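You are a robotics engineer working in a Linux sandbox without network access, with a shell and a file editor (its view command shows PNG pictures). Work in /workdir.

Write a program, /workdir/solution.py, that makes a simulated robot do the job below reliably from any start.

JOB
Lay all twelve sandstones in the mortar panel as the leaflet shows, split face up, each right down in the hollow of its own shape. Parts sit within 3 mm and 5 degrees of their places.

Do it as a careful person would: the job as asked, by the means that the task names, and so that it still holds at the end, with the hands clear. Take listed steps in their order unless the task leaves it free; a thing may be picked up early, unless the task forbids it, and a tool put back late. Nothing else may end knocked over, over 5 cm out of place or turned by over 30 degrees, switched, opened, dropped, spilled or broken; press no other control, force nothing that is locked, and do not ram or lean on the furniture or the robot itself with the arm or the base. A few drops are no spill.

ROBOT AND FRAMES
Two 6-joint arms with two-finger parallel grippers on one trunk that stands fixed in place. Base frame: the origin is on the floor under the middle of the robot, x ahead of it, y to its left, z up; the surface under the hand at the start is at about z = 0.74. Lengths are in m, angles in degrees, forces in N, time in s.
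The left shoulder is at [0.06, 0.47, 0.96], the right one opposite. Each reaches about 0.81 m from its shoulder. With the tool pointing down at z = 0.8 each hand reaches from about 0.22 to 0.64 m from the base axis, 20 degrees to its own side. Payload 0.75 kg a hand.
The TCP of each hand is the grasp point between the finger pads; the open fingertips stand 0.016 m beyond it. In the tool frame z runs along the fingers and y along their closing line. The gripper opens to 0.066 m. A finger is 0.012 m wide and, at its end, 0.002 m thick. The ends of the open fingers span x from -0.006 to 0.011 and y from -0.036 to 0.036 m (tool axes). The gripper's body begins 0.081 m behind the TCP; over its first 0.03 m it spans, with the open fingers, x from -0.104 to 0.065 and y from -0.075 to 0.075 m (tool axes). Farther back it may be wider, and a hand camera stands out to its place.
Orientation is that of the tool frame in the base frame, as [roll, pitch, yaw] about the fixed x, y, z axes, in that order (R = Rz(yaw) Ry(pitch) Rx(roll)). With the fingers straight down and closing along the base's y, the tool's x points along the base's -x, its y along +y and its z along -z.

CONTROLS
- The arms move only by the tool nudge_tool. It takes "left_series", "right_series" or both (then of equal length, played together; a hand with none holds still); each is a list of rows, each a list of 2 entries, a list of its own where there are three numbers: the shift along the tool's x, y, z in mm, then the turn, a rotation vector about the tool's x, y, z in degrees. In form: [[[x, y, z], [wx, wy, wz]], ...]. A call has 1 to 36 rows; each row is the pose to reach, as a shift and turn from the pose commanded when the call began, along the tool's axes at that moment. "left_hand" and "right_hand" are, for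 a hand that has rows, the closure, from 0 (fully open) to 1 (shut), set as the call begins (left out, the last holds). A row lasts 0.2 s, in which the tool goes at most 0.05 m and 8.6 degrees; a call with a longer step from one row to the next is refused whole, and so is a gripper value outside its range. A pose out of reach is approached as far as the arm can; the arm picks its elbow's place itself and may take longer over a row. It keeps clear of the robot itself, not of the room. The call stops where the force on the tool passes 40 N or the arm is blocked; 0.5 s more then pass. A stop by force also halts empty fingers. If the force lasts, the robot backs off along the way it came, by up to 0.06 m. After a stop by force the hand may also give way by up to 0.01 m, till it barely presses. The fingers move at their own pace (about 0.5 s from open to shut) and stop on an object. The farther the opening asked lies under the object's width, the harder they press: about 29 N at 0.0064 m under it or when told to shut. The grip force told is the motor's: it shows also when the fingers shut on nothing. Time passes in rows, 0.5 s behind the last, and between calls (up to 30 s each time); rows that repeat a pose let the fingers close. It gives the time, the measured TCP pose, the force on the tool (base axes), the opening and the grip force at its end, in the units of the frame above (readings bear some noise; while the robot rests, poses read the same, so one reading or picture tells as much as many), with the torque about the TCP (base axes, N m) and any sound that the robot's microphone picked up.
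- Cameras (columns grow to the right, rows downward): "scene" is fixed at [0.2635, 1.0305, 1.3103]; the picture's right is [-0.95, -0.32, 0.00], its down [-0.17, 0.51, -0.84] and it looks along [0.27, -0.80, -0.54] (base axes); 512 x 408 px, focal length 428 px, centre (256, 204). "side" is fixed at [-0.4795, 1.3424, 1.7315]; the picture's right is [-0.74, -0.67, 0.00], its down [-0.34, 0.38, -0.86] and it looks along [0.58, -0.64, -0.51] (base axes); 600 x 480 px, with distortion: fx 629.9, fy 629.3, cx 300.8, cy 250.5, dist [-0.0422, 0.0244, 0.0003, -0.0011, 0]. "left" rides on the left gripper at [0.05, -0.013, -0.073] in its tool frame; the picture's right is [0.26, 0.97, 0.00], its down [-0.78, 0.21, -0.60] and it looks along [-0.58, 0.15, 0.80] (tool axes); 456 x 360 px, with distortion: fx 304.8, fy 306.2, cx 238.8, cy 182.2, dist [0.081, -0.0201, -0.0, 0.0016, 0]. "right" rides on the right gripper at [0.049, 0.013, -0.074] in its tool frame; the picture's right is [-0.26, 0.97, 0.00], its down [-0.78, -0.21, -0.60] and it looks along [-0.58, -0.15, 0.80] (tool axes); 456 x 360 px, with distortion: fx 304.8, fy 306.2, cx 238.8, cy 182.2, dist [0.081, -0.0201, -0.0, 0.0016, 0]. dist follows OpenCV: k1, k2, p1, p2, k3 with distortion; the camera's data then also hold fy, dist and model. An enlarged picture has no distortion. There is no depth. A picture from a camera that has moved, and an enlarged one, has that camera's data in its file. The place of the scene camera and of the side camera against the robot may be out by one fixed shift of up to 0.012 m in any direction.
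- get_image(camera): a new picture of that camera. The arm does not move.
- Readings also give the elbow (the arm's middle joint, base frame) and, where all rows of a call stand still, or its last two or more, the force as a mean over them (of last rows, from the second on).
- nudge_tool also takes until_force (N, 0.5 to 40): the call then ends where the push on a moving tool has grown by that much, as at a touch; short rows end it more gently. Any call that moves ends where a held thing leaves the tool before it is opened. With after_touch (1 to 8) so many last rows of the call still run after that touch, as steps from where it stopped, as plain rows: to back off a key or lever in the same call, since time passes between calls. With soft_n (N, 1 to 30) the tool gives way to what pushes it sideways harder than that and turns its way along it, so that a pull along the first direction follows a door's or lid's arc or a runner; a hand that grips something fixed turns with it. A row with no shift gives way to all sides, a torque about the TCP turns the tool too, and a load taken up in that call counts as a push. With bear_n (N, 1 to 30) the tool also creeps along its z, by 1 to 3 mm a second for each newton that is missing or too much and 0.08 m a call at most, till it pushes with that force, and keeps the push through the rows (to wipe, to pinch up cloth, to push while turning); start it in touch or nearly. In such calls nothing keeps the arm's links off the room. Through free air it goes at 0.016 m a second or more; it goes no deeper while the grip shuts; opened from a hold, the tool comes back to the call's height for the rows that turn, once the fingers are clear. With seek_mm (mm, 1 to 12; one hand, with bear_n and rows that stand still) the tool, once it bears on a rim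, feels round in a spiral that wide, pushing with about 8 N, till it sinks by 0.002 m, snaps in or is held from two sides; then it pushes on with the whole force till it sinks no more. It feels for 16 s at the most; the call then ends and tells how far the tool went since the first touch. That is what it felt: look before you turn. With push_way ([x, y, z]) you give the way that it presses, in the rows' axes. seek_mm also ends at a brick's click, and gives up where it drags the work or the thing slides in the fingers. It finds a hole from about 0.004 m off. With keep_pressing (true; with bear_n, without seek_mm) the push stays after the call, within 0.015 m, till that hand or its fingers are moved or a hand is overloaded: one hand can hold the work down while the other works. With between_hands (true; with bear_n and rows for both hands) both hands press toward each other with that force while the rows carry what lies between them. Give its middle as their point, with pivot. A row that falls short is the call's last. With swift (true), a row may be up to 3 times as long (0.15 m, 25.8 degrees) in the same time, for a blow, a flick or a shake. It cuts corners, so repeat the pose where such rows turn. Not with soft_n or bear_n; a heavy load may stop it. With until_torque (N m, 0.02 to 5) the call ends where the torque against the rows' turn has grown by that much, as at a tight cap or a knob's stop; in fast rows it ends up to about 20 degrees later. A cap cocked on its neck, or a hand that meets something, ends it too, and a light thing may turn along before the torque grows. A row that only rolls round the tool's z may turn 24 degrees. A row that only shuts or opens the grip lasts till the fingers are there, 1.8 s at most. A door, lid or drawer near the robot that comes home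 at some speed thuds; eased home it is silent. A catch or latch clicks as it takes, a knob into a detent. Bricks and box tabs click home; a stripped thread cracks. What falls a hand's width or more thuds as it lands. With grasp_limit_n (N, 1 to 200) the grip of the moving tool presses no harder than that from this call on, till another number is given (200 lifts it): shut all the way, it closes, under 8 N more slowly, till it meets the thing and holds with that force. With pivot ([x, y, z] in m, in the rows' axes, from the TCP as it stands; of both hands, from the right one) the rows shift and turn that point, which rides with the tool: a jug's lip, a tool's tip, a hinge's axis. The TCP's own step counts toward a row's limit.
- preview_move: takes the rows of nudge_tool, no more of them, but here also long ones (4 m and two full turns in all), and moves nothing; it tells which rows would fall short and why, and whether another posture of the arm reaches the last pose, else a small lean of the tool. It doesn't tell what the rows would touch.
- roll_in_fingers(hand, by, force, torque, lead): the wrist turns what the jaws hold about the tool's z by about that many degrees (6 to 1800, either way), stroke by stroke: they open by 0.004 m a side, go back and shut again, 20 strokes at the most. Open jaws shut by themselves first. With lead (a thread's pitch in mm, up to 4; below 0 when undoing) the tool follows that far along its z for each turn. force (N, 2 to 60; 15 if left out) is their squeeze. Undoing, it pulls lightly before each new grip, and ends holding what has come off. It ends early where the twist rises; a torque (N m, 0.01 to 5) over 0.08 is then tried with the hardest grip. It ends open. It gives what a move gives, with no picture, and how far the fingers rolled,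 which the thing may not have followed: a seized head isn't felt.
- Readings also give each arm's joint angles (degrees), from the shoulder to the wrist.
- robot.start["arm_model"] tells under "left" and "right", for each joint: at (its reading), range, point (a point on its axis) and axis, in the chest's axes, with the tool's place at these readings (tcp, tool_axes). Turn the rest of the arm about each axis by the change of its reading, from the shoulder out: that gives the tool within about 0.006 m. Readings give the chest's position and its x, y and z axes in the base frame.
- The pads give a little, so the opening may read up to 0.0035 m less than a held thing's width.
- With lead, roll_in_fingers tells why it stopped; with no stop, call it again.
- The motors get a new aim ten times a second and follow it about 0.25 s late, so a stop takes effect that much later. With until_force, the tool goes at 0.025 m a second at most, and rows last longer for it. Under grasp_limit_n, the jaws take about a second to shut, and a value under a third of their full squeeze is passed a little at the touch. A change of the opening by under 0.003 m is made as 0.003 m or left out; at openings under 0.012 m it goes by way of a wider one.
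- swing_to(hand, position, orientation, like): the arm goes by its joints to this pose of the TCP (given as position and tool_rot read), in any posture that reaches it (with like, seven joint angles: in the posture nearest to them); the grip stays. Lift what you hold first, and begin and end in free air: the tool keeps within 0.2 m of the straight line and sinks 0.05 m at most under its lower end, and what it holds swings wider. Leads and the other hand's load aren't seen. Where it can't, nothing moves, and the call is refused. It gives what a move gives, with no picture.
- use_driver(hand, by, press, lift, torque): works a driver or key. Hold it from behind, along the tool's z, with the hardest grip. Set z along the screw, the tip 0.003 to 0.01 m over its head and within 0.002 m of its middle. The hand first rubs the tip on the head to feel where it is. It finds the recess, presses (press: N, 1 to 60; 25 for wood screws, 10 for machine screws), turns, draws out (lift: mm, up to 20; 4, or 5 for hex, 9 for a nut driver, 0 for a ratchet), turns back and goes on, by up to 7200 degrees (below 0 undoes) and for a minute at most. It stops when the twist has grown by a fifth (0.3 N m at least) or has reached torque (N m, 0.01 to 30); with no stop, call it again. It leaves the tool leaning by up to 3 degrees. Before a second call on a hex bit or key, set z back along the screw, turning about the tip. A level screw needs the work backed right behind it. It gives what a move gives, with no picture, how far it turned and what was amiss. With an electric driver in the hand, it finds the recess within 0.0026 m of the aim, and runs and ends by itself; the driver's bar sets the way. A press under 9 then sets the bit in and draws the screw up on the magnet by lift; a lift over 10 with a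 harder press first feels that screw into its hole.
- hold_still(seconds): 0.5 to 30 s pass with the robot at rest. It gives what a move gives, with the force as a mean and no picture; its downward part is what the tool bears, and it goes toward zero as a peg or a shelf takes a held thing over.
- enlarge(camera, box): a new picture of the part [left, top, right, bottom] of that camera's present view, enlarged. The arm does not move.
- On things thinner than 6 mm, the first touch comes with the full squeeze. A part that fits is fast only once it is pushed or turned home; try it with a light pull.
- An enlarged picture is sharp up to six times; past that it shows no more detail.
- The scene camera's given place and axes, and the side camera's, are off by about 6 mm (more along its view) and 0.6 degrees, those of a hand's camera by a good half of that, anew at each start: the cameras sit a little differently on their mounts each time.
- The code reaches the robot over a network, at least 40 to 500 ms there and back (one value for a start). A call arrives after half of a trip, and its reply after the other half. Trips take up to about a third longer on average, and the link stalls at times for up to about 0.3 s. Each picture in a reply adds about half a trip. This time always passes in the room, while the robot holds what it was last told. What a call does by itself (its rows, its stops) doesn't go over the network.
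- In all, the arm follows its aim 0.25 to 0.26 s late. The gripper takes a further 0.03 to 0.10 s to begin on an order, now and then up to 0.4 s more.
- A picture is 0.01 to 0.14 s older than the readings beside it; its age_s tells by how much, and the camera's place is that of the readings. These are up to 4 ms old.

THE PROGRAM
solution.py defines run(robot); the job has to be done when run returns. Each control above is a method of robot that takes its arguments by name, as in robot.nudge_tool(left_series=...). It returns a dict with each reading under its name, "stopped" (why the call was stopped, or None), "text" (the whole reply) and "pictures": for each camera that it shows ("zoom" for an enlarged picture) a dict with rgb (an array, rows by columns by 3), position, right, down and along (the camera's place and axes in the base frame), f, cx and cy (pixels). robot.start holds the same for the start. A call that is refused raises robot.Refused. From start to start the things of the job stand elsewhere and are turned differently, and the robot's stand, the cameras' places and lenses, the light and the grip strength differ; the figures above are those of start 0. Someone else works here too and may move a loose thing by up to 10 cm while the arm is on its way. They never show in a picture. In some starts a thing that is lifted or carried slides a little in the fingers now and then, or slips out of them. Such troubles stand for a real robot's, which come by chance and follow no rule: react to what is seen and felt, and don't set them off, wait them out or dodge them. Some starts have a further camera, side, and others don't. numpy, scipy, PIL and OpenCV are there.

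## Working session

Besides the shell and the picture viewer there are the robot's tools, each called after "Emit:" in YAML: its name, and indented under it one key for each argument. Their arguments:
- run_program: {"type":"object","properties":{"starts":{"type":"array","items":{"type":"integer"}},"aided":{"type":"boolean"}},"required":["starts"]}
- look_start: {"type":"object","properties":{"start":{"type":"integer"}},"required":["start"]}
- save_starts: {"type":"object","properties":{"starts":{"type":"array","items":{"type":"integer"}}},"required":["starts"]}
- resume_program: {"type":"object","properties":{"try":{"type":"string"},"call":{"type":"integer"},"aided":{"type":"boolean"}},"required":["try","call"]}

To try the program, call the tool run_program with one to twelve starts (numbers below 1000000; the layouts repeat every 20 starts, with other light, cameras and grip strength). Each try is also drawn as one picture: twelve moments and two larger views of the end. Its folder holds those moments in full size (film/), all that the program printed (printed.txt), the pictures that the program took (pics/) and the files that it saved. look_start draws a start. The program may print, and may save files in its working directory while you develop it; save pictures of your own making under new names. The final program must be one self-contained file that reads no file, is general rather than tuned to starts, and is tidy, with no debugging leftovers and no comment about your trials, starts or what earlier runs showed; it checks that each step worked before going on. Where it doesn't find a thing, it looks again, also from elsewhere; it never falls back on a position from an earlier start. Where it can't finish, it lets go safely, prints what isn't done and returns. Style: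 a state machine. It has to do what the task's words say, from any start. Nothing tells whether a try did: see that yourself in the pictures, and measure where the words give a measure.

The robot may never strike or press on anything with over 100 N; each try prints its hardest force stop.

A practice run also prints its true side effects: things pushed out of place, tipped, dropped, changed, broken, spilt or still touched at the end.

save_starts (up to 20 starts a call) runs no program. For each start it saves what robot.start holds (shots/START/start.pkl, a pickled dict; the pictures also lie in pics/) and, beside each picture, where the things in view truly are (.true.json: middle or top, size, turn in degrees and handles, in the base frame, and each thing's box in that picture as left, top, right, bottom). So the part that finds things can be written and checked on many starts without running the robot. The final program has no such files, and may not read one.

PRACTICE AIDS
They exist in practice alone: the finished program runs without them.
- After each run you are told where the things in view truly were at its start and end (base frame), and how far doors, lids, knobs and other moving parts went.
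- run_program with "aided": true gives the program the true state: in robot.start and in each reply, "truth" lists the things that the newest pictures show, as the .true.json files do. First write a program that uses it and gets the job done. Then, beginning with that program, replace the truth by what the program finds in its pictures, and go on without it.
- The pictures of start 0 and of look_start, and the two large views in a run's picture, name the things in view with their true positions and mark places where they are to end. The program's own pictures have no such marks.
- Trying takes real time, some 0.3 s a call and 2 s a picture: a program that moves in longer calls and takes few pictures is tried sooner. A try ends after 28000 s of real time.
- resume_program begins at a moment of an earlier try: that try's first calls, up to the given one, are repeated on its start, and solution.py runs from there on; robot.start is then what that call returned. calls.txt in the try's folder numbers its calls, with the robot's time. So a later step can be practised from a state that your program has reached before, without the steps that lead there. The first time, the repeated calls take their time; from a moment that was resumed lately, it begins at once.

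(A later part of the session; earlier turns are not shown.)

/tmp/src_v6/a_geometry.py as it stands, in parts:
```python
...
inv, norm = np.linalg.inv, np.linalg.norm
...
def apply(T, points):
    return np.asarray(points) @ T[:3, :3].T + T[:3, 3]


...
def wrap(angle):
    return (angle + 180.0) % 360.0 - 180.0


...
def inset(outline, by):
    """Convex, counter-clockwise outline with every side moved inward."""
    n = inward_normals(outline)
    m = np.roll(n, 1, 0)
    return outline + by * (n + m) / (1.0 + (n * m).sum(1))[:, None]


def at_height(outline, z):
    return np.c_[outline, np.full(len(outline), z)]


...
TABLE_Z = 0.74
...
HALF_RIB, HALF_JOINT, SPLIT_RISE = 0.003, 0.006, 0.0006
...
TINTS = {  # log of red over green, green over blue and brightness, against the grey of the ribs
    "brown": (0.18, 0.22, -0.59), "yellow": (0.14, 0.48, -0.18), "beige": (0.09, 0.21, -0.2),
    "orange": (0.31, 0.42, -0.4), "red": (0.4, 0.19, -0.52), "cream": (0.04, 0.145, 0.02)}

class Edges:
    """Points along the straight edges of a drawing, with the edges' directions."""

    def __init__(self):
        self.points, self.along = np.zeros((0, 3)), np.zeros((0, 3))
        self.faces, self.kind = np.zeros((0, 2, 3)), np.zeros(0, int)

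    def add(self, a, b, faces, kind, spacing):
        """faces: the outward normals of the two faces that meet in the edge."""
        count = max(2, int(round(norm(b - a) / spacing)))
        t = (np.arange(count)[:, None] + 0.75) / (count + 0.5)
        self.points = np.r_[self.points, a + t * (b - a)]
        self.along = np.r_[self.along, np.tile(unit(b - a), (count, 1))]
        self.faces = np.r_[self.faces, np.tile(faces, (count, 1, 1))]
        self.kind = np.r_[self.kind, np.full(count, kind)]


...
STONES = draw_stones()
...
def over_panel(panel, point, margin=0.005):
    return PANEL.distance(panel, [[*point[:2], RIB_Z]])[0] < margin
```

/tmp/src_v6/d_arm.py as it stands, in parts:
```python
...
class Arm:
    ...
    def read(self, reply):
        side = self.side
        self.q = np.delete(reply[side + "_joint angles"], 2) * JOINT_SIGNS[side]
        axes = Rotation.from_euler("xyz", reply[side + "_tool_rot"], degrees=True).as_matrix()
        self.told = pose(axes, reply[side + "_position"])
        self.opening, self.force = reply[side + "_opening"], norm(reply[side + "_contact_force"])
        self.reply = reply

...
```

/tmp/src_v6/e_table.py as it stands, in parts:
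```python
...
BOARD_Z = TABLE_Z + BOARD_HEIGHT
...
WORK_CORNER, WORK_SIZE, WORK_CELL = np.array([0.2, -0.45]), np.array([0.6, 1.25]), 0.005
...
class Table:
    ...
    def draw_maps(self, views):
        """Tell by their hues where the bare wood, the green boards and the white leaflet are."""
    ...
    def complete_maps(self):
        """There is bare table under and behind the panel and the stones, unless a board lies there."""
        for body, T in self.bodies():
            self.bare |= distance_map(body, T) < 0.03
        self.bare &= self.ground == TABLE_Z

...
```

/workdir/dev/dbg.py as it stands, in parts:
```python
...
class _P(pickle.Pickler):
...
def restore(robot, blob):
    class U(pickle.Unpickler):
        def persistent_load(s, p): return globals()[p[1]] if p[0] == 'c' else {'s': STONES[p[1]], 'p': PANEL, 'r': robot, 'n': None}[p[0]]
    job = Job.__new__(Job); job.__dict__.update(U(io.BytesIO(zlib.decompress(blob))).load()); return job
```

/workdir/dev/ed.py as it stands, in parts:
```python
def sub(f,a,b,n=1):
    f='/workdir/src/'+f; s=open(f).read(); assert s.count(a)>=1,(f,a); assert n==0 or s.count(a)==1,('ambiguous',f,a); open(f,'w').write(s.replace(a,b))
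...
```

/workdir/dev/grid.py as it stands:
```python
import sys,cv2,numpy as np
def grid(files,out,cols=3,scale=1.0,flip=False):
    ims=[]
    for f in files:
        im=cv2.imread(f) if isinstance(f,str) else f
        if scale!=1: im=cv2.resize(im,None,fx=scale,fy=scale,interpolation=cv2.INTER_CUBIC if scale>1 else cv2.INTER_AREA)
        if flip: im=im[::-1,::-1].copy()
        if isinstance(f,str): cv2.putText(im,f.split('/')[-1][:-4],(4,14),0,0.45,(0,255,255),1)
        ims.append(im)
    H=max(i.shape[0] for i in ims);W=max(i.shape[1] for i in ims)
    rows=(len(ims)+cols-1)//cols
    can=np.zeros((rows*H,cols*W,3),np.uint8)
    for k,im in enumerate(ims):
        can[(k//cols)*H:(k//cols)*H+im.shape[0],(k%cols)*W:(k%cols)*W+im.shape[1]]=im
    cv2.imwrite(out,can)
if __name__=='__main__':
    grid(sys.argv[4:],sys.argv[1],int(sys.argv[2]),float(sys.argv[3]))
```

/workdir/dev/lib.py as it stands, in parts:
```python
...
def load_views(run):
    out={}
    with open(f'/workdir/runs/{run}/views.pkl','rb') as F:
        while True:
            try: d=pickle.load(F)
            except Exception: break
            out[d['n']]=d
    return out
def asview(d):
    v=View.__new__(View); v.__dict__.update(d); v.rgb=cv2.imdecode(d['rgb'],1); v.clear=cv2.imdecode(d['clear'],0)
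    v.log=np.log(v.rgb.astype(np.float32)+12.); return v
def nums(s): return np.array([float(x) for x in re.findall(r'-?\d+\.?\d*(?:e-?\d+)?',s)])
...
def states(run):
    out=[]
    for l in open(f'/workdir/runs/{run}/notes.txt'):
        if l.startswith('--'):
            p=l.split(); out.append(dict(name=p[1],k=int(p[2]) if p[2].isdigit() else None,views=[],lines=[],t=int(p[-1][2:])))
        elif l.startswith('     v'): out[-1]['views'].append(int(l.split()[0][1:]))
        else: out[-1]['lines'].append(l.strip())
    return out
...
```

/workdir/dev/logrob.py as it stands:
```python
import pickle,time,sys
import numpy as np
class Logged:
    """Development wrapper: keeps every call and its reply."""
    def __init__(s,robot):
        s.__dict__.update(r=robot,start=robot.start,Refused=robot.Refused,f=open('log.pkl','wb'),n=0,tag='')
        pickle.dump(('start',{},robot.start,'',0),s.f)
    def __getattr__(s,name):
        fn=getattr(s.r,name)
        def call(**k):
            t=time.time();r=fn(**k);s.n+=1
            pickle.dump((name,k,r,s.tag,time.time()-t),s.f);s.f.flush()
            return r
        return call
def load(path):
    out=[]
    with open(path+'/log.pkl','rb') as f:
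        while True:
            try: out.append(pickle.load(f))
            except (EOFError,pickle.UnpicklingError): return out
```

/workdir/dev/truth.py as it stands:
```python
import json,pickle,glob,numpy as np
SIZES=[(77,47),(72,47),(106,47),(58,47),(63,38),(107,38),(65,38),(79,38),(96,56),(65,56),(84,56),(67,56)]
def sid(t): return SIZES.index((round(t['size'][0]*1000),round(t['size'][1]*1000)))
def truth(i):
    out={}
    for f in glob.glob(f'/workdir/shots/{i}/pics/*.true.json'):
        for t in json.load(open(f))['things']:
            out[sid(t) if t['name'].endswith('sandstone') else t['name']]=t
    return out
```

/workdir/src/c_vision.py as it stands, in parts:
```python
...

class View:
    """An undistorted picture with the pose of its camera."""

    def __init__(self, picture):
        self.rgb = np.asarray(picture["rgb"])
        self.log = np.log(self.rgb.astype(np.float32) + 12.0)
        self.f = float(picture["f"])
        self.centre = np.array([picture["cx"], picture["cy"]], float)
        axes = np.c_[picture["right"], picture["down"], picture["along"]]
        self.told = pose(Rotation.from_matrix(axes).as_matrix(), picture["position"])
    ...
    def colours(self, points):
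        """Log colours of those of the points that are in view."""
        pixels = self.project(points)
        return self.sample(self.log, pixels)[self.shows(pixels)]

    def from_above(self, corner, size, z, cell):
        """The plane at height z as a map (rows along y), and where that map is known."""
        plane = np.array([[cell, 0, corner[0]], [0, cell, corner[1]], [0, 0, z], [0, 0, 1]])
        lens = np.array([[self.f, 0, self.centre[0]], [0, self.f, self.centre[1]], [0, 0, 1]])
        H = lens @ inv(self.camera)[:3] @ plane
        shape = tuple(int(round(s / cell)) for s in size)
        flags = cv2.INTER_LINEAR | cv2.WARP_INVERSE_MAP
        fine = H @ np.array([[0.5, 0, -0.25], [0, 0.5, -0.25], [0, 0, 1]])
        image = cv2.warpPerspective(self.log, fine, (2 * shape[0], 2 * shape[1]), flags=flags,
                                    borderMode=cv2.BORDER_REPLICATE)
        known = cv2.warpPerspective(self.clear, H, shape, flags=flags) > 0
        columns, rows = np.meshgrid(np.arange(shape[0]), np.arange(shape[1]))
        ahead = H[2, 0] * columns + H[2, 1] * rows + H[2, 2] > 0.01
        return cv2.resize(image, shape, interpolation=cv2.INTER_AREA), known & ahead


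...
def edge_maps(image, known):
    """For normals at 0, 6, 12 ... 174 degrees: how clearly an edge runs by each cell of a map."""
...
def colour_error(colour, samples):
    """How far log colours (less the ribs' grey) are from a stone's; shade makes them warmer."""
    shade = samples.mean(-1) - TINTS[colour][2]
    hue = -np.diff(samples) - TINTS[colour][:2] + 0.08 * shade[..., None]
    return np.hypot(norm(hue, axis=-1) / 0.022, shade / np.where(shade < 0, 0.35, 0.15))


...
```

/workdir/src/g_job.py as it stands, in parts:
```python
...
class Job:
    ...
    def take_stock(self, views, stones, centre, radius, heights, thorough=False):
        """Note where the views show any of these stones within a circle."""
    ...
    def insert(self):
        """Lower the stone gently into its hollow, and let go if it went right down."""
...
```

```bash
cd /workdir; grep -v "^     v" runs/027_start51/notes.txt | awk '/-- inspect 6 left t=1132/,/t=2300/' | cut -c1-140 | head -230
```

```text
-- inspect 6 left t=1132
   found 6 0.73 [416.3 558.5 751.6] yaw -168 tilt 1
-- plan 6 left t=1145
-- pick 6 left t=1145
   grip left p0 a0 h16 cost 0.0 lay 0.066 [ 13.8  24.1 115.5   0.6  42.7  -0.5]
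   pre 0.93 0.90 55 col 3.3 [-0.2  0.5 -0.2  0.5 -0.1 -0.3]
   down [-0.  -0.2  0.1  0.  -0.8 -1. ] [0.4, -0.2, 1.4]
   shut -0.8 [-0.   0.  -0.  -0.4 -0.8 -1.1]
   hold 0.75 0.61 44 col 3.7 [ 0.   1.7 -0.3 -0.7  0.3 -1.5] open -0.8
-- carry 6 left t=1165
   lay cost 0.0 [   1.3   -0.  -179.8    0.2    1.4   15.2]
-- align 6 left t=1181
   hold 0.66 0.65 28 col 3.9 [ 0.1  6.5 -1.8  1.2  0.7  0.7] open -0.8
   panel 0.90 0.89 109 [-0.1 -0.   0.1  0.2 -0.5  0.7]
-- align 6 left t=1185
   hold 0.77 0.73 28 col 3.7 [ 1.1  0.7 -0.3 -0.1  0.3  1. ] open -0.8
   panel 0.92 0.92 82 [-0.1  0.   0.   0.2 -0.3  0.5]
-- insert 6 left t=1185
   over [-0.1 -0.2  0.2  0.3 -0.4 17.4]
   in [-0.3 -0.6  0.   3.1  2.2  2.6] [-1.9, 1.3, 6.9]
-- check 6 left t=1201
   panel 0.93 0.93 276 [-0.2  0.   0.1 -0.3 -0.2  0.3]
   panel 0.93 0.91 178 [-0.2  0.   0.   0.3  0.1  0.3]
   seat 6 0.75 0.71 84 col 0.2 [ 1.1  0.8  1.  -1.   1.2 -0.7] top -0.0
-- choose 6 left t=1211
-- inspect 7 left t=1211
   found 7 0.88 [625.8 467.8 751.6] yaw 158 tilt 3
-- plan 7 left t=1222
-- pick 7 left t=1222
   grip left p8 a0 h16 cost 0.1 lay 0.066 [  -0.9   64.    37.2    3.4   88.7 -162. ]
   pre 0.98 0.97 36 col 3.8 [-0.  -0.   0.2 -0.9  1.3 -1. ]
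   down [-0.1  0.1 -0.   1.  -0.9  1.9] [-2.7, 0.1, 1.6]
   shut -0.5 [ 0.  -0.2  0.1  1.6 -0.4  1.4]
   hold 0.89 0.87 31 col 4.1 [-0.5 -0.1  0.2 -1.6 -0.3 -5.2] open 0.0
-- carry 7 left t=1242
   lay cost 0.0 [ 0.5 -7.9 -0.3  2.6 -0.6 23. ]
!! stopped stopped in row 1 (left hand): the held thing left the tool; the commanded pose is now the measured one
   reply t: 1243.9 | left_position: [0.6163, 0.4729, 0.8127] | left_tool_rot: [-179.8, 10.6, -18.8] | left_contact_force: [-1.9, -0.4, -2.0]
!! trouble Interrupted('stopped in row 1 (left hand): the held thing left the tool; the commanded pose is now the measured one')
-- recover 7 left t=1244
!! lost the stone at [0.6 0.5 0.8]
-- choose 7 left t=1252
-- search 7 left t=1252
   found 11 0.53 [661.2 581.9 748.4] yaw -109 tilt 0
-- search 7 left t=1267
-- search 7 left t=1278
-- search 7 left t=1288
-- survey 7 left t=1288
   found 10 0.82 [ 650.8 -272.4  748.5] yaw 127 tilt 5
   found 8 0.80 [ 417.3 -193.6  752.2] yaw -177 tilt 0
   found 11 0.66 [661.5 580.9 749.2] yaw -109 tilt 0
-- choose 7 right t=1356
-- search 7 right t=1356
-- survey 7 right t=1356
   found 8 0.90 [ 417.4 -191.8  750.6] yaw -178 tilt 4
   found 10 0.80 [ 655.6 -277.3  741.9] yaw 128 tilt 4
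   found 11 0.69 [661.6 579.8 750. ] yaw -109 tilt 0
-- choose 7 left t=1428
-- search 7 left t=1428
-- survey 7 left t=1428
   found 10 0.85 [ 657.7 -267.6  737.7] yaw 127 tilt 4
   found 8 0.85 [ 417.3 -193.3  750.8] yaw -178 tilt 1
   found 11 0.55 [659.8 580.  752.1] yaw -109 tilt 0
-- choose 7 right t=1498
-- search 7 right t=1498
-- abandon 7 right t=1498
-- choose  right t=1498
-- inspect 8 right t=1498
   found 8 0.88 [ 416.8 -194.3  753.1] yaw -177 tilt 0
-- plan 8 right t=1514
-- pick 8 right t=1514
   grip right p0 a0 h11 cost 0.0 fetch 0.066 [  37.9   34.8   95.5    2.6   49.  -146.5]
   pre 0.97 0.96 43 col 2.3 [-0.   0.1 -0.2  0.8 -0.3 -1.4]
   down [ 0.1 -0.1 -0.2  0.9  1.4 -1.4] [-2.7, -3.0, 1.6]
   shut -0.2 [ 0.1 -0.1 -0.3  0.6  1.7 -1.6]
   hold 0.92 0.89 35 col 2.9 [-0.2  0.1  0.4 -0.4 -0.3 -1.2] open -0.2
-- carry 8 right t=1532
   lay cost inf [ 0.1 -0.1 -0.2  1.1 -0.6 10.1]
-- set_down 8 right t=1532
   set down at (array([ 0.3, -0.1,  0.7]), np.float64(-90.00000000000001), np.float64(0.0))
   hold 0.96 0.95 35 col 1.0 [-0.2  0.1  0.1 -0.8 -0.2 -0.3] open -0.2
   put [-0.1  0.1 -0.3 -0.4 -0.7 -0.5]
-- choose 8 right t=1561
-- inspect 8 right t=1561
   found 8 0.82 [295.9 -98.7 739.9] yaw -90 tilt 0
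-- plan 8 left t=1581
-- pick 8 left t=1581
   grip left p-8 a0 h16 cost 0.1 lay 0.066 [ -66.1   62.9   41.8   -2.9   70.4 -157.3]
   pre 0.97 0.96 43 col 2.5 [-0.1 -0.1 -0.   0.7 -0.9  0. ]
   down [-0.2  0.1  0.3 -1.1  0.7 -1. ] [-2.5, 7.1, 0.7]
   shut -0.5 [-0.2  0.1  0.3 -1.1  0.9 -1. ]
   hold 0.97 0.95 35 col 2.2 [-0.4 -0.9 -0.3  0.1 -0.3 -0.2] open -0.5
-- carry 8 left t=1598
   lay cost 0.0 [  11.9    0.4 -179.5   -1.    -0.6   15. ]
-- align 8 left t=1618
   hold 0.96 0.94 35 col 2.9 [-0.3 -0.5  0.  -0.1 -0.2 -0.1] open -0.5
   panel 0.94 0.94 9 [-0.   0.  -0.   0.4 -1.1  0.1]
-- insert 8 left t=1618
   over [ 0.   0.2 -0.2 -0.7  0.4 17.6]
   in [ 0.  -0.1  0.   2.5  0.3 -0.7] [-2.9, 1.6, 3.0]
-- check 8 left t=1635
   panel 0.85 0.84 104 [ 0.1 -0.1 -0.   0.3 -0.9  0.4]
   panel 0.84 0.73 102 [-0.1 -0.2  0.1  0.9 -0.7  0.8]
   seat 8 0.93 0.90 111 col 3.2 [-2.4  0.7 -0.1  1.  -0.4 -1.6] top 0.1
-- choose 8 left t=1644
-- search 9 left t=1644
-- survey 9 left t=1644
   found 10 0.82 [ 650.6 -269.4  748.5] yaw 127 tilt 5
   found 11 0.79 [661.5 578.9 751.3] yaw -110 tilt 4
-- choose 9 right t=1715
-- search 9 right t=1715
-- survey 9 right t=1715
   found 10 0.78 [ 650.3 -270.4  749.5] yaw 127 tilt 2
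   found 11 0.52 [663.2 581.1 748. ] yaw -109 tilt 5
-- choose 9 left t=1784
-- search 9 left t=1784
   found 10 0.51 [548.9 579.2 756.9] yaw -97 tilt 8
-- search 9 left t=1794
-- survey 9 left t=1794
   found 10 0.84 [ 655.9 -272.7  744.1] yaw 125 tilt 7
   found 11 0.67 [663.1 580.5 749.5] yaw -109 tilt 3
-- choose 9 right t=1868
-- search 9 right t=1868
   found 10 0.53 [545.6 556.1 749.2] yaw -95 tilt 2
-- search 9 left t=1886
-- abandon 9 left t=1886
-- choose  left t=1886
-- inspect 10 left t=1886
   found 10 0.51 [544.2 556.  749.6] yaw -95 tilt 0
-- plan 10 left t=1902
-- pick 10 left t=1902
   grip left p0 a0 h16 cost 0.0 lay 0.066 [  9.8  40.9  83.3   0.6  58.2 102.3]
   pre 0.53 0.01 39 col 0.9 [-0.   0.   0.5 -1.1  0.8 -0.4]
-- inspect 10 left t=1914
   found 10 0.62 [545.  555.4 750.7] yaw -95 tilt 2
-- plan 10 left t=1926
-- pick 10 left t=1926
   grip left p0 a0 h16 cost 0.0 lay 0.066 [ 10.7  41.2  82.4   0.6  58.7 -77. ]
   pre 0.78 0.71 41 col 1.3 [ 0.  -0.1  0.1 -0.4 -0.5 -0.7]
   down [-0.1  0.1 -0.1 -0.2  0.5 -0.4] [-1.4, -0.6, 0.6]
   shut -0.5 [-0.   0.1  0.  -0.2  0.8 -0.6]
   hold 0.53 0.50 30 col 2.3 [ 1.7  1.4  1.4  5.9  1.1 -3.4] open -0.5
-- carry 10 left t=1946
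   lay cost 0.0 [ -2.1   2.6 178.5  -6.6  -1.8  18.4]
-- align 10 left t=1967
   hold 0.57 0.56 33 col 3.6 [-2.2  4.3  0.5 -8.8 -0.2 -3.8] open -0.5
   panel 0.94 0.93 72 [-0.1  0.  -0.1 -0.2  0.5  0.6]
-- align 10 left t=1970
   hold 0.71 0.64 36 col 3.7 [-0.6  1.  -0.7  0.3 -0.6 -0.4] open -0.5
   panel 0.94 0.93 76 [-0.   0.  -0.  -0.5  0.4  0.4]
-- insert 10 left t=1970
   over [-0.2 -0.3 -0.2  1.1  0.1 18.9]
   in [-0.4 -0.3  0.1  0.8 -0.6 -0.8] [1.0, 0.1, 4.2]
-- check 10 left t=1983
   panel 0.91 0.90 199 [ 0.1  0.  -0.  -0.5  0.6  0.6]
   panel 0.91 0.90 123 [-0.2 -0.1  0.1 -0.1  0.9 -0. ]
   seat 10 0.70 0.67 104 col 8.3 [-1.2  7.5  0.4 -1.5 -1.3 -4.8] top -0.0
-- inspect 10 left t=1992
   panel 0.91 0.90 137 [-0.2 -0.1  0.1 -0.4  0.3 -0.1]
   panel 0.92 0.88 168 [ 0.  -0.1 -0.1 -0.5  1.3 -0.2]
-- search 10 left t=1999
-- search 10 left t=2012
   panel 0.89 0.86 113 [-0.1  0.1 -0.  -0.2 -0.4  0.4]
   panel 0.85 0.83 235 [-0.2  0.  -0.1  0.2 -0.6  0.2]
-- search 10 left t=2021
   found 10 0.89 [ 648.9 -270.9  749. ] yaw 128 tilt 0
-- plan 10 right t=2036
-- pick 10 right t=2036
   grip right p16 a0 h16 s0 r-6 cost 3.4 fetch 0.066 [ 23.   62.8  41.  -12.7  66.3  79.2]
   pre 0.97 0.96 47 col 1.9 [-0.1 -0.1 -0.3 -0.4  1.2  0.3]
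   down [-0.5 -0.1 -0.1  0.7 -0.8  2. ] [-6.5, -3.7, 0.7]
   shut 0.5 [-0.5 -0.1 -0.1  0.7 -1.1  2. ]
   hold 0.84 0.79 51 col 1.6 [ 3.5 -0.3  0.5 -0.8  1.5  0.2] open 0.5
-- carry 10 right t=2060
   lay cost inf [ 25.2   2.7 177.7   1.1  -1.6  18.2]
-- set_down 10 right t=2060
   set down at (array([0.4, 0. , 0.7]), np.float64(180.0), np.float64(0.0))
   hold 0.81 0.78 52 col 2.7 [ 3.4  0.5  0.8 -0.9  1.3  0.2] open 0.5
   put [-0.1  0.2  0.2  2.6 -1.7 -0.4]
-- choose 10 right t=2082
-- inspect 10 right t=2082
   found 10 0.83 [366.4  27.7 738. ] yaw 180 tilt 0
-- plan 10 left t=2100
-- pick 10 left t=2100
   grip left p0 a0 h16 cost 0.0 lay 0.066 [-55.4  50.2  67.2   0.6  64.9 122.3]
   pre 0.96 0.96 40 col 2.2 [-0.1  0.1  0.   0.6  1.4 -0.1]
   down [ 0.1 -0.1  0.1  0.1  0.5  1.1] [-0.5, -1.5, 1.8]
   shut -0.5 [ 0.2 -0.1  0.1 -0.1  0.4  0.8]
   hold 0.93 0.93 33 col 3.4 [-1.  -0.5 -0.2 -1.6 -0.2  0.5] open -0.5
-- carry 10 left t=2124
   lay cost 0.0 [ 0.5  0.2  0.1  0.9 -1.4 16.3]
-- align 10 left t=2139
   hold 0.96 0.96 33 col 2.1 [-0.3  0.3  0.1 -1.1 -0.2  0.9] open -0.5
   panel 0.86 0.83 82 [-0.  -0.   0.1 -0.   0.1 -0.1]
-- insert 10 left t=2139
   over [-0.2 -0.6  0.2  2.5 -0.4 23.1]
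   in [-0.3 -1.9 -0.4  6.  -1.9 22.6] [-11.3, 8.7, 27.7]
-- align 10 left t=2155
   hold 0.96 0.96 35 col 2.1 [-0.1  1.9  0.  -1.3 -0.1  0.9] open -0.5
   panel 0.86 0.82 89 [-0.  -0.   0.1  0.1  0.4 -0.3]
-- insert 10 left t=2155
   over [-0.4 -0.7  0.2  3.2 -0.6 23.3]
   in [-0.9 -1.7  0.4  7.4 -2.3 22.5] [-9.8, 7.7, 25.7]
-- align 10 left t=2171
   hold 0.95 0.95 34 col 2.4 [-0.1  1.5  0.  -0.8 -0.   0.6] open -0.5
   panel 0.86 0.82 88 [-0.  -0.   0.1 -0.2  0.5 -0.3]
-- insert 10 left t=2171
   over [-0.4 -0.6 -0.4  1.3 -3.4 23.2]
   in [-0.6 -1.6 -0.   4.9 -3.8 22.4] [-11.0, 4.4, 28.5]
-- align 10 left t=2188
   hold 0.96 0.96 34 col 2.0 [-0.2  1.5  0.  -1.1 -0.1  1. ] open -0.5
   panel 0.85 0.82 86 [-0.   0.  -0.  -0.2  0.3  0.1]
-- align 10 left t=2190
   hold 0.94 0.91 36 col 2.4 [-0.1  1.1  0.1 -0.5 -0.2  0.6] open -0.5
   panel 0.84 0.78 93 [ 0.   0.1  0.1 -0.1  0.2 -0. ]
-- insert 10 left t=2190
   over [ 0.1 -0.3 -0.2  2.1  0.7 22.9]
   in [-0.8 -1.7  0.2  6.9 -0.5 22.1] [-9.4, 8.6, 28.1]
-- align 10 left t=2206
   hold 0.95 0.94 36 col 2.4 [-0.3  1.7  0.2 -0.8 -0.   1. ] open -0.5
   panel 0.85 0.81 90 [-0.   0.1  0.1  0.   0.6  0.1]
-- align 10 left t=2208
   hold 0.95 0.94 35 col 2.2 [-0.4  0.6 -0.2 -0.5 -0.1  0.6] open -0.5
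   panel 0.80 0.80 88 [-0.   0.  -0.  -0.4  0.5  0.2]
-- align 10 left t=2211
   hold 0.94 0.91 36 col 1.9 [-0.2  0.4  0.1 -0.2 -0.   0.3] open -0.5
   panel 0.84 0.80 87 [ 0.   0.   0.  -0.2  0.3 -0. ]
-- insert 10 left t=2211
   over [-0.3 -0.5  0.1  2.2 -0.5 23. ]
   in [-0.9 -2.2 -0.   7.  -3.5 22. ] [-7.4, 6.7, 28.1]
```

```bash
cd /workdir; cat src/f_plan.py | grep -v '#dbg$'; grep -n "grey\|colour_error\|TINTS" src/*.py | grep -v '#dbg$'
```

```text
# ---------------------------------------------------------------------------------------------
# Choosing grips.  A cost rates how awkward something is; what can't be done costs infinity.
# ---------------------------------------------------------------------------------------------

RELEASE_GAP = 0.005   # by which the fingers open inside the joints between the stones
DETOUR_COST = 3.0     # of putting a stone down on the table and taking it anew
PULL_COST = 4.5       # laying that is more awkward than this calls for drawing the panel nearer
PULLS = 0.024, 0.036  # by one of these distances
STRAY_LIMIT = 0.043   # and if it slides farther than this, it is taken back a little
PUSH_COST = 7.0       # a grip that is more awkward than this calls for turning the stone first
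CLEAR_COST = 12.0     # and one more awkward than this for putting its neighbours aside
PUSH_PITCHES = (0, -15, 15, 25, 31, 36, 40, 44, 48, 51)


class Grip:
    """A way to take a stone by its two parallel sides.

    hand: the pose of the hand in the stone's frame; skew and roll turn it out of square with
    the stone, which then has to give as the fingers shut.
    """

    def __init__(self, stone, flip, pitch, along, height, skew=0.0, roll=0.0):
        tip = np.array([along, stone.mid_y, height + 0.003 * abs(np.sin(np.radians(pitch)))])
        self.square = hand_pose(tip, flip, pitch)
        self.hand = about(tip, turn(Z, skew) @ turn(X, roll)) @ self.square
        self.posture, self.depth = (flip, pitch), stone.height - tip[2]
        overhang = max(stone.grip_span[0] - along, along - stone.grip_span[1], 0.0)
        self.cost = (pitch / 24) ** 2 + (along / 0.011) ** 2 + abs(skew) / 3 + abs(roll) / 2 + overhang / 0.001


@functools.cache
def grips(stone, laying):
    """Shallow and square grips for laying, or any grips for fetching; the easiest first."""
    alongs = np.unique(np.clip(0.006 * np.arange(-4, 5), *stone.grip_span))
    pitches = (-30, -24, -16, -8, 0, 8, 16, 24, 30, 35, 40, 44, 48)
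    if laying:
        ways = [(0.0155, 0, 0)]
    else:
        alongs, pitches = (alongs[0] - 0.005, *alongs, alongs[-1] + 0.005), (*pitches, 51)
        ways = itertools.product((0.011, 0.0155), (0, -8, 8, -16, 16, -24, 24), (0, -6, 6, -12, 12))
    options = [Grip(stone, flip, pitch, along, *way)
               for way in ways for flip in (0, 180) for pitch in pitches for along in alongs]
    return sorted(options, key=lambda grip: grip.cost - grip.depth)


def way_out(hand):
    """The direction in which open fingers leave a stone: as near to upward as they can."""
    return unit(Z - hand[2, 1] * hand[:3, 1])


def put_cost(arm, table, stone, hand, slack=False):
    """Cost of bringing a stone down to this pose of the hand, and of letting go there.

    With slack, the margins that a plan keeps for errors of measurement may be used up.
    """
    release = raised(hand, 0.0035 * slack)
    cost = arm.strain(release if slack else raised(hand, -0.013), raised(hand, 0.055), slack=slack)
    return cost if cost < np.inf and table.fits_hand(release, stone.width + RELEASE_GAP, stone) else np.inf


def plan_lay(arm, table, stone, hold, slack=False):
    """Cost of laying a stone that has pose hold in the hand, and its pose in the panel's frame.

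    Where the arm can't reach otherwise, the stone comes down with one long side first.
    """
    best = np.inf, None
    for roll in (0, -3, 3, -6, 6):
        if abs(roll) < best[0]:
            rise = stone.width / 2 * np.sin(np.radians(abs(roll)))
            seat = stone.seat @ shift(z=rise) @ about(stone.mid_y * Y, turn(X, roll))
            cost = abs(roll) + put_cost(arm, table, stone, table.panel @ seat @ inv(hold), slack)
            best = min(best, (cost, seat), key=lambda option: option[0])
    return best


def ways_to_lay(arm, table, stone, within):
    """Cost and grip of the easiest ways for an arm to lay a stone, one for each posture of the hand."""
    ways, least = {}, np.inf
    for grip in itertools.takewhile(lambda grip: grip.cost < least + within, grips(stone, True)):
        known = ways.get(grip.posture, (np.inf,))[0]
        cost = grip.cost + plan_lay(arm, table, stone, inv(grip.hand))[0] if grip.cost < known else np.inf
        if cost < known:
            ways[grip.posture], least = (cost, grip), min(least, cost)
    return list(ways.values())


def lay_cost(arms, table, stone):
    return min((cost for arm in arms for cost, _ in ways_to_lay(arm, table, stone, 0.0)), default=np.inf)


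def pick_opening(table, stone, place, grip):
    """The widest opening with which the fingers get round a stone at this place, or None."""
    hand = place @ grip.hand
    for opening in (FULL_OPENING, stone.width + 0.016, stone.width + 0.008):
        fingers = apply(hand, np.concatenate(both_fingers(FINGER, opening)))
        if (opening <= FULL_OPENING and stone.distance(place, fingers).min() > 0.0015
                and all(table.fits_hand(shift(*back * way_out(hand)) @ hand, opening, stone) for back in (0.0, 0.02))):
            return opening
    return None


def plan_pick(arms, table, stone, detour_cost, avoid=()):
    """Arm, grip and opening for taking a stone; one that can go on to lay it unless that is awkward."""
    place, best, plan = table.loose[stone], np.inf, None
    detour = detour_cost + min(lay_cost(arms, table, stone), 20.0)
    for laying in (True, False):
        for grip in grips(stone, laying):
            base = grip.cost + (0.0 if laying else detour)
            if base >= best:
                break
            hand = place @ grip.hand
            for arm in arms:
                cost = base + arm.strain(hand, raised(hand, 0.05))
                cost += sum(3.0 for failed in avoid if norm(failed.hand - grip.hand) < 0.2)
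                if laying and cost < best:
                    cost += plan_lay(arm, table, stone, inv(grip.hand))[0]
                opening = pick_opening(table, stone, place, grip) if cost < best else None
                if opening:
                    best, plan = cost, (arm, grip, opening)
    return plan


def plan_set_down(arm, arms, table, stone, hold, aside=False):
    """A free place for a held stone, from which it can then be taken for laying.

    A stone that is only put aside goes near the arm's home, where it is in nobody's way.
    """
    ways = [(cost, other, grip) for other in arms if not aside for cost, grip in ways_to_lay(other, table, stone, 3.0)]
    ways = sorted(ways, key=lambda way: way[0]) + [(30.0, arm, grip) for grip in grips(stone, True)[:2]]
    ends = np.array([arm.home[:2, 3]] if aside else [arm.hand[:2, 3], (table.panel @ stone.seat)[:2, 3]])
    spots = sorted((3.0 * norm(ends - spot[:2], axis=1).sum() + 1.5 * (spot[2] > TABLE_Z), *spot)
                   for spot in table.free_spots(stone))
    leans = [(0.0, np.eye(4))] + [(angle / 3, turn(axis, way * angle))
                                  for angle in (10, 20, 30) for axis in (X, Y) for way in (-1, 1)]
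    best, plan = np.inf, None
    for (awkward, lean), (far, *spot) in itertools.product(leans, spots):
        if awkward + far + ways[0][0] < best:
            place = flat(*spot)
            release = raised(place @ lean, -apply(lean, stone.foot)[:, 2].min())
            first = awkward + far + put_cost(arm, table, stone, release @ inv(hold))
            for cost, other, grip in ways:
                if first + cost < best:
                    cost += first + other.strain(place @ grip.hand, raised(place @ grip.hand, 0.06))
                    if cost < best and pick_opening(table, stone, place, grip):
                        best, plan = cost, release
    return plan


def bearing(arm, point):
    """Direction and distance of a point from an arm's shoulder, seen from above."""
    x, y = (point - SHOULDER[arm.side])[:2]
    return np.degrees(np.arctan2(y, x)), np.hypot(x, y)


def taking_cost(arm, table, stone, place):
    """Cost of the easiest square grip at a place; failing one, a measure of how far off it is."""
    heading, distance = bearing(arm, place[:3, 3])
    best = 9.0 + abs(wrap(2.0 * (yaw_of(place) - heading))) / 16 + max(distance - 0.68, 0.0) / 0.008
    for grip in itertools.takewhile(lambda grip: grip.cost < best, grips(stone, True)):
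        cost = grip.cost + arm.strain(place @ grip.hand, raised(place @ grip.hand, 0.05))
        if cost < best and pick_opening(table, stone, place, grip):
            best = cost
    return best


def slides(stone, place):
    """Points on a stone's sides, each with the poses that it takes when pushed there in 5 mm steps."""
    for a, b, side in zip(stone.top, np.roll(stone.top, -1, 0), stone.sides):
        for spot in (a + 0.012 * unit(b - a), (a + b) / 2, b - 0.012 * unit(b - a)):
            lever, gyration = np.cross(side, spot)[2], 0.55 * stone.radius
            push = 0.005 / (1.0 + (lever / gyration) ** 2)
            step = flat(*-push * side, np.degrees(push * lever / gyration ** 2))
            yield spot, side, [place @ np.linalg.matrix_power(step, k) for k in range(13)]


def push_course(arm, table, stone, spot, side, places):
    """Cost and poses of the shut fingers that push a stone through these places."""
    top, heading = apply(places[0], spot)[2], bearing(arm, places[0][:3, 3])[0]
    for depth, aside, pitch in itertools.product((0.012, 0.008, 0.005), (0, -20, 20), PUSH_PITCHES):
        upright = hand_pose((0.0, 0.0, top - depth), heading + aside, pitch)
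        fingers = apply(upright, np.concatenate(both_fingers(FINGER, 0.0)))
        fingers = fingers[fingers[:, 2] < max(top, upright[2, 3]) + 0.002, :2]
        course = []
        for place, gap in [(places[0], 0.007), *((place, 0.0) for place in places)]:
            outward = unit(place[:2, :3] @ side)
            course.append(shift(*apply(place, spot)[:2] + (gap - (fingers @ outward).min()) * outward) @ upright)
        cost = arm.strain(*course[::3], course[-1], raised(course[0], 0.03))
        if cost < 5.0 and all(table.fits_hand(T, 0.0, stone) for T in (*course[::3], course[-1])):
            return 0.5 * cost + (pitch / 35) ** 2 + (0.012 - depth) / 0.004, course
    return np.inf, None


def plan_push(arm, table, stone, earlier):
    """A course of the shut fingers that eases the taking of a stone, and its pose afterwards."""
    def trespass(T):
        """How far the stone reaches into the leaflet's room and, if it lies low, into a board."""
        on_board = on_map(table.ground, apply(T, stone.face)) > T[2, 3] + 0.007
        return np.array([max(-table.room_to_surroundings(apply(T, stone.corners)), 0.0), on_board.sum()])

    start = table.loose[stone]
    best, plan = taking_cost(arm, table, stone, start) + 1.0, None
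    for spot, side, places in slides(stone, start):
        for count in (4, 7, 10, 13):
            end = places[count - 1]
            if (trespass(end) > trespass(start)).any():
                break
            cost, course = push_course(arm, table, stone, spot, side, places[:count])
            if course is None:
                break
            end = table.lying(end)
            cost += count / 10 + sum(4.0 for T in earlier if norm(T[:2, 3] - course[0][:2, 3]) < 0.012)
            cost += 2.0 * (abs(end[2, 3] - start[2, 3]) > 0.009)
            cost += 3.0 * any(body.distance(T, apply(end, stone.corners)).min() < 0.0
                              for body, T in table.bodies(without=stone))
            if cost < best:
                cost += taking_cost(arm, table, stone, end)
                if cost < best:
                    best, plan = cost, (course, end)
    return plan


def neighbours(arm, table, stone):
    """The loose stones that lie where the hand needs room to take this one, the nearest first."""
    point = table.loose[stone][:2, 3]
    under_hand = point + 0.06 * unit(SHOULDER[arm.side][:2] - point)
    distances = {other: norm(T[:2, 3] - under_hand) for other, T in table.loose.items() if other is not stone}
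    return sorted((other for other in distances if distances[other] < 0.15), key=distances.get)


def plan_pull(arms, table, stones, home):
    """A short shift of the panel from its first place that eases the laying of these stones."""
    best, plan = sum(min(lay_cost(arms, table, stone), 20.0) for stone in stones) + 3.0, None
    for distance, way in itertools.product(PULLS, range(0, 360, 20)):
        moved = copy.copy(table)
        moved.panel = pose(table.panel[:3, :3], home[:3, 3] + distance * rot(Z, way) @ X)
        points = apply(moved.panel, PANEL.rim(12) - 0.005 * Z)
        ahead = points[PANEL.distance(table.panel, points) > 0.02]
        if on_map(table.bare, ahead).all() and all(stone.distance(T, points).min() > 0.005
                                                   for stone, T in table.loose.items()):
            cost = distance / 0.005 + sum(min(lay_cost(arms, moved, stone), 20.0) for stone in stones)
            if cost < best:
                best, plan = cost, moved.panel[:3, 3] - table.panel[:3, 3]
    return plan


def plan_hook(arms, table, way):
    """Arm and hand pose for drawing the panel along by a corner of an empty hollow."""
    local, heading = table.panel[:2, :2].T @ way[:2], np.degrees(np.arctan2(way[1], way[0]))
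    options = []
    for stone in (stone for stone in STONES if stone not in table.laid):
        walls = -inward_normals(stone.hollow)
        for k, corner in enumerate(inset(stone.hollow, 0.01)):
            if np.linalg.solve(np.c_[walls[k], walls[k - 1]], local).min() > -0.15:
                askew = abs(corner[0] * local[1] - corner[1] * local[0]) / 0.01 + 10.0 * (corner @ local < 0.02)
                for arm, (flip, pitch) in itertools.product(arms, ((0, 10), (180, -10))):
                    hand = hand_pose(apply(table.panel, [*corner, -0.01]), heading + flip, pitch)
                    if table.fits_hand(raised(hand, 0.013), 0.0):
                        strain = arm.strain(hand, raised(hand, 0.07), shift(*0.08 * way) @ hand)
                        options.append((askew + strain, arm, hand))
    cost, arm, hand = min(options, key=lambda option: option[0], default=(np.inf, None, None))
    return (arm, hand) if cost < np.inf else None


src/a_geometry.py:142:TINTS = {  # log of red over green, green over blue and brightness, against the grey of the ribs
src/c_vision.py:73:    grey = d.mean(-1, keepdims=True)
src/c_vision.py:74:    return np.sqrt(grey[..., 0] ** 2 + 4.0 * ((d - grey) ** 2).sum(-1))
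src/c_vision.py:260:    grey = image.mean(2, keepdims=True)
src/c_vision.py:261:    channels = np.concatenate([grey, 2.0 * (image - grey)], 2)
src/c_vision.py:275:def colour_error(colour, samples):
src/c_vision.py:276:    """How far log colours (less the ribs' grey) are from a stone's; shade makes them warmer."""
src/c_vision.py:277:    shade = samples.mean(-1) - TINTS[colour][2]
src/c_vision.py:278:    hue = -np.diff(samples) - TINTS[colour][:2] + 0.08 * shade[..., None]
src/c_vision.py:284:    samples = np.concatenate([np.zeros((0, 3)), *(view.colours(apply(T, stone.face)) - view.grey for view in views)])
src/c_vision.py:285:    return colour_error(stone.colour, np.median(samples, axis=0)) if len(samples) >= 3 else np.inf
src/c_vision.py:313:    maps, smooth = edge_maps(image, known), cv2.blur(image, (3, 3)) - view.grey
src/c_vision.py:314:    for colour in TINTS:
src/c_vision.py:315:        alike = cv2.blur(np.float32(known & (colour_error(colour, smooth) < 3.0)), (11, 11))
src/d_arm.py:29:        self.load, self.aim, self.grey = 0.0, None, None
src/d_arm.py:168:        view.camera, view.grey = self.camera_at(view.q, view.told), self.grey
src/d_arm.py:185:    def find_grey(self, sightings):
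src/d_arm.py:186:        """Take the colour of the mortar ribs as this camera's neutral grey."""
src/d_arm.py:188:        self.grey = np.median(np.concatenate([view.colours(apply(fit.pose, ribs)) for view, fit in sightings]), 0)
src/e_table.py:94:        hues = np.array([-np.diff(image - view.grey) for (image, _), view in zip(maps, views)])
src/g_job.py:219:            arm.find_grey(own)
src/g_job.py:326:                           if norm(np.subtract(TINTS[clue.body.colour], TINTS[stone.colour])[:2]) < 0.1)
```

```bash
cd /workdir; cat > dev/mkexp.py <<'E'
import sys,os; sys.path.insert(0,'/workdir/dev')
from lib import *
from lib import _P
cases=[]
for r in [r for r in sorted(os.listdir('/workdir/runs')) if r[:3] in ('022','025')]:
    S=states(r); V=load_views(r)
    with open(f'/workdir/runs/{r}/snaps.pkl','rb') as F:
        first=True
        for s in S:
            n,name,t,blob=pickle.load(F); assert name==s['name'] or 'abandon' in (name,s['name']),(name,s['name'])
            if not ((name=='survey' and first) or name=='inspect'): continue
            job=restore(None,blob); found=[nums(l) for l in s['lines'] if l.startswith('found')]
            if name=='survey': first=False; point=None
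            else:
                point=job.table.loose[job.stone][:3,3]
                if over_panel(job.table.panel,point,0.02) or not found or found[0][1]<.7: continue
            b=io.BytesIO(); _P(b).dump(dict(table=job.table,clues=[],stone=job.stone))
            cases.append(dict(run=r,name=name,t=t,blob=zlib.compress(b.getvalue()),point=point,found=found,views=[V[n] for n in s['views']]))
    print(r,len(cases),flush=True)
pickle.dump(cases,open('/tmp/exp.pkl','wb'))
E
python dev/mkexp.py | tail -2; ls -la /tmp/exp.pkl
cat > dev/t_over.py <<'E'
import sys,os; sys.path.insert(0,'/workdir/dev')
import glob
src=os.environ.get('SRC')
import lib
if src:
    for f in sorted(glob.glob(src+'/*.py')): exec(compile(open(f).read(),f,'exec'),lib.__dict__)
from lib import *
G=float(sys.argv[1]); kind=sys.argv[2]; step=int(sys.argv[3]); C=[c for c in pickle.load(open('/tmp/exp.pkl','rb')) if c['name']==kind][::step]
def exposed(d):
    v=asview(d)
    if G:
        g=np.exp(v.grey)-12; k=G/g[1]; v.rgb=np.uint8(np.clip(np.rint(v.rgb*k),0,255)); v.log=np.log(v.rgb.astype(np.float32)+12); g=g*k
        v.grey=np.log((np.minimum(g,254) if src else g)+12)
    return v
tot=collections.Counter(); merits=[]
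import time; t0=time.time()
for c in C:
    job=restore(None,c['blob']); views=[exposed(d) for d in c['views']]; T=job.table; todo=[s for s in STONES if s not in T.laid]; log=[]
    lib.note=lambda *a: log.append(a)
    if kind=='survey':
        T.draw_maps(views); job.take_stock(views,todo,WORK_CORNER+WORK_SIZE/2,.75,[BOARD_Z+.023]); T.complete_maps(); tot['bare']+=int(T.bare.sum()/len(C)); tot['board']+=int((T.ground>TABLE_Z).sum()/len(C)); tot['leaf']+=T.leaflet[2]!=.3
    else:
        if len(sys.argv)>4: del T.loose[job.stone]
        job.take_stock(views,todo,c['point'],.04,[max(c['point'][2],TABLE_Z)+.025],thorough=True)
    got={a[1]:(float(a[2]),a[3],nums(a[4])[0]) for a in log if 'found' in a[0]}; want={int(f[0]):f for f in c['found']}; bad=[]
    for k,f in want.items():
        if k not in got: tot['missed']+=1; bad.append(('miss',k,STONES[k].colour,f[1]))
        elif norm(got[k][1][:2]-f[2:4])>12 or abs(wrap(got[k][2]-f[5]))>10: tot['differs']+=1; bad.append(('diff',k,got[k][0],f[1]))
        else: tot['ok']+=1; merits.append(got[k][0])
    for k in got:
        if k not in want: tot['extra']+=1; bad.append(('extra',k,got[k][0]))
    if bad and os.environ.get('V'): print(c['run'],int(c['t']),bad)
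print('G',G,kind,src or 'new',dict(tot),'merit %.3f'%np.mean(merits),'%.0fs'%(time.time()-t0))
E
export OMP_NUM_THREADS=1; (SRC=/tmp/src_v6 python dev/t_over.py 244 survey 2 & SRC=/tmp/src_v6 python dev/t_over.py 0 survey 2; wait)
```

```text
025_start67 450
025_start88 468
-rw-r--r-- 1 agent agent 250612097 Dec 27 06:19 /tmp/exp.pkl
G 244.0 survey /tmp/src_v6 {'bare': 14376, 'board': 6236, 'leaf': np.int64(4), 'ok': 49, 'missed': 78, 'differs': 2} merit 0.679 88s
G 0.0 survey /tmp/src_v6 {'bare': 19356, 'board': 6406, 'leaf': np.int64(11), 'ok': 129} merit 0.771 104s
```

```bash
cd /workdir/dev; python - <<'E'
from ed import *
sub('c_vision.py','''class View:
    """An undistorted''','''GLARE = np.log(244.0 + 12.0)   # a channel above this may be brighter than the camera can tell


class View:
    """An undistorted''')
sub('c_vision.py','''    def from_above(self''','''    def against_grey(self, colours, hue):
        """Log colours less the ribs' grey; where red or green glares, it is raised to suit this hue."""
        values = colours - self.grey
        for k in (1, 0):
            raised_to = np.maximum(values[..., k], values[..., k + 1] + hue[k])
            values[..., k] = np.where(colours[..., k] > GLARE, raised_to, values[..., k])
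        return values

    def from_above(self''')
sub('c_vision.py','''    samples = np.concatenate([np.zeros((0, 3)), *(view.colours(apply(T, stone.face)) - view.grey for view in views)])
''','''    samples = [view.against_grey(view.colours(apply(T, stone.face)), TINTS[stone.colour]) for view in views]
    samples = np.concatenate([np.zeros((0, 3)), *samples])
''')
sub('c_vision.py','''    maps, smooth = edge_maps(image, known), cv2.blur(image, (3, 3)) - view.grey
    for colour in TINTS:
        alike = cv2.blur(np.float32(known & (colour_error(colour, smooth) < 3.0)), (11, 11))
''','''    maps, smooth = edge_maps(image, known), cv2.blur(image, (3, 3))
    for colour, tint in TINTS.items():
        alike = cv2.blur(np.float32(known & (colour_error(colour, view.against_grey(smooth, tint)) < 3.0)), (11, 11))
''')
sub('d_arm.py','''        """Take the colour of the mortar ribs as this camera's neutral grey."""
        ribs = np.concatenate([at_height(inset(stone.hollow, -HALF_RIB), 0.0) for stone in STONES])
        self.grey = np.median(np.concatenate([view.colours(apply(fit.pose, ribs)) for view, fit in sightings]), 0)
''','''        """Take the colour of the mortar ribs as this camera's neutral grey; if they glare, that of the hollows."""
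        def colour_at(points):
            return np.median(np.concatenate([view.colours(apply(fit.pose, points)) for view, fit in sightings]), 0)

        self.grey = colour_at(np.concatenate([at_height(inset(stone.hollow, -HALF_RIB), 0.0) for stone in STONES]))
        if self.grey.max() > GLARE:
            floors = np.concatenate([apply(stone.seat, stone.face[:8] - stone.height * Z) for stone in STONES])
            self.grey = colour_at(floors) - HOLLOW_COLOUR
''')
sub('a_geometry.py','''

class Edges:''','''HOLLOW_COLOUR = np.array([-0.676, -0.68, -0.668])   # log of red, green and blue, against the same grey


class Edges:''')
E
sed -n 140,150p ../src/a_geometry.py
cat > t_wood.py <<'E'
import sys,os; sys.path.insert(0,'/workdir/dev')
from lib import *
for c in [c for c in pickle.load(open('/tmp/exp.pkl','rb')) if c['name']=='survey']:
    views=[asview(d) for d in c['views']]; maps=[v.from_above(WORK_CORNER,WORK_SIZE,TABLE_Z,WORK_CELL) for v in views]
    h=np.concatenate([-np.diff(im-v.grey)[k] for (im,k),v in zip(maps,views)]); b=np.concatenate([(im-v.grey)[k].mean(-1) for (im,k),v in zip(maps,views)]); m=np.median(h,0); w=norm(h-m,axis=1)<.12
    print(c['run'],m,np.median(h[w],0),h[w].std(0),np.median(b[w]).round(2),w.mean().round(2))
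E
python t_wood.py
```

```text
    (("beige", 25), ("red", 26), ("yellow", 24), ("cream", 25)),
    (("orange", 24), ("cream", 25), ("brown", 26), ("yellow", 24)))
TINTS = {  # log of red over green, green over blue and brightness, against the grey of the ribs
    "brown": (0.18, 0.22, -0.59), "yellow": (0.14, 0.48, -0.18), "beige": (0.09, 0.21, -0.2),
    "orange": (0.31, 0.42, -0.4), "red": (0.4, 0.19, -0.52), "cream": (0.04, 0.145, 0.02)}
HOLLOW_COLOUR = np.array([-0.676, -0.68, -0.668])   # log of red, green and blue, against the same grey


class Edges:
    """Points along the straight edges of a drawing, with the edges' directions."""

022_start29 [0.16 0.28] [0.18 0.33] [0.03 0.05] -0.15 0.44
022_start30 [0.17 0.29] [0.18 0.33] [0.02 0.05] -0.11 0.48
022_start31 [0.16 0.3 ] [0.17 0.34] [0.02 0.06] -0.22 0.49
022_start35 [0.15 0.26] [0.16 0.3 ] [0.03 0.06] -0.17 0.39
022_start39 [0.12 0.27] [0.14 0.31] [0.05 0.05] -0.13 0.36
022_start44 [0.17 0.28] [0.18 0.33] [0.03 0.05] -0.15 0.43
022_start46 [0.14 0.29] [0.15 0.33] [0.03 0.05] -0.15 0.41
022_start47 [0.11 0.28] [0.17 0.32] [0.05 0.05] -0.16 0.34
022_start52 [0.14 0.28] [0.16 0.31] [0.04 0.06] -0.12 0.38
022_start68 [0.16 0.28] [0.17 0.32] [0.03 0.05] -0.12 0.4
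025_start36 [0.17 0.28] [0.18 0.33] [0.02 0.05] -0.17 0.45
025_start37 [0.15 0.29] [0.17 0.34] [0.03 0.05] -0.14 0.44
025_start40 [0.14 0.28] [0.16 0.32] [0.03 0.05] -0.1 0.42
025_start41 [0.16 0.3 ] [0.17 0.34] [0.02 0.05] -0.19 0.48
025_start42 [0.17 0.29] [0.18 0.33] [0.02 0.05] -0.16 0.46
025_start43 [0.15 0.28] [0.15 0.33] [0.03 0.05] -0.19 0.39
025_start45 [0.16 0.3 ] [0.17 0.34] [0.03 0.06] -0.1 0.51
025_start53 [0.17 0.29] [0.18 0.33] [0.03 0.06] -0.22 0.48
025_start54 [0.16 0.28] [0.17 0.32] [0.03 0.05] -0.21 0.38
025_start55 [0.16 0.28] [0.17 0.32] [0.02 0.05] -0.14 0.44
025_start67 [0.16 0.28] [0.17 0.33] [0.03 0.05] -0.15 0.42
025_start88 [0.15 0.27] [0.17 0.32] [0.03 0.05] -0.12 0.39
```

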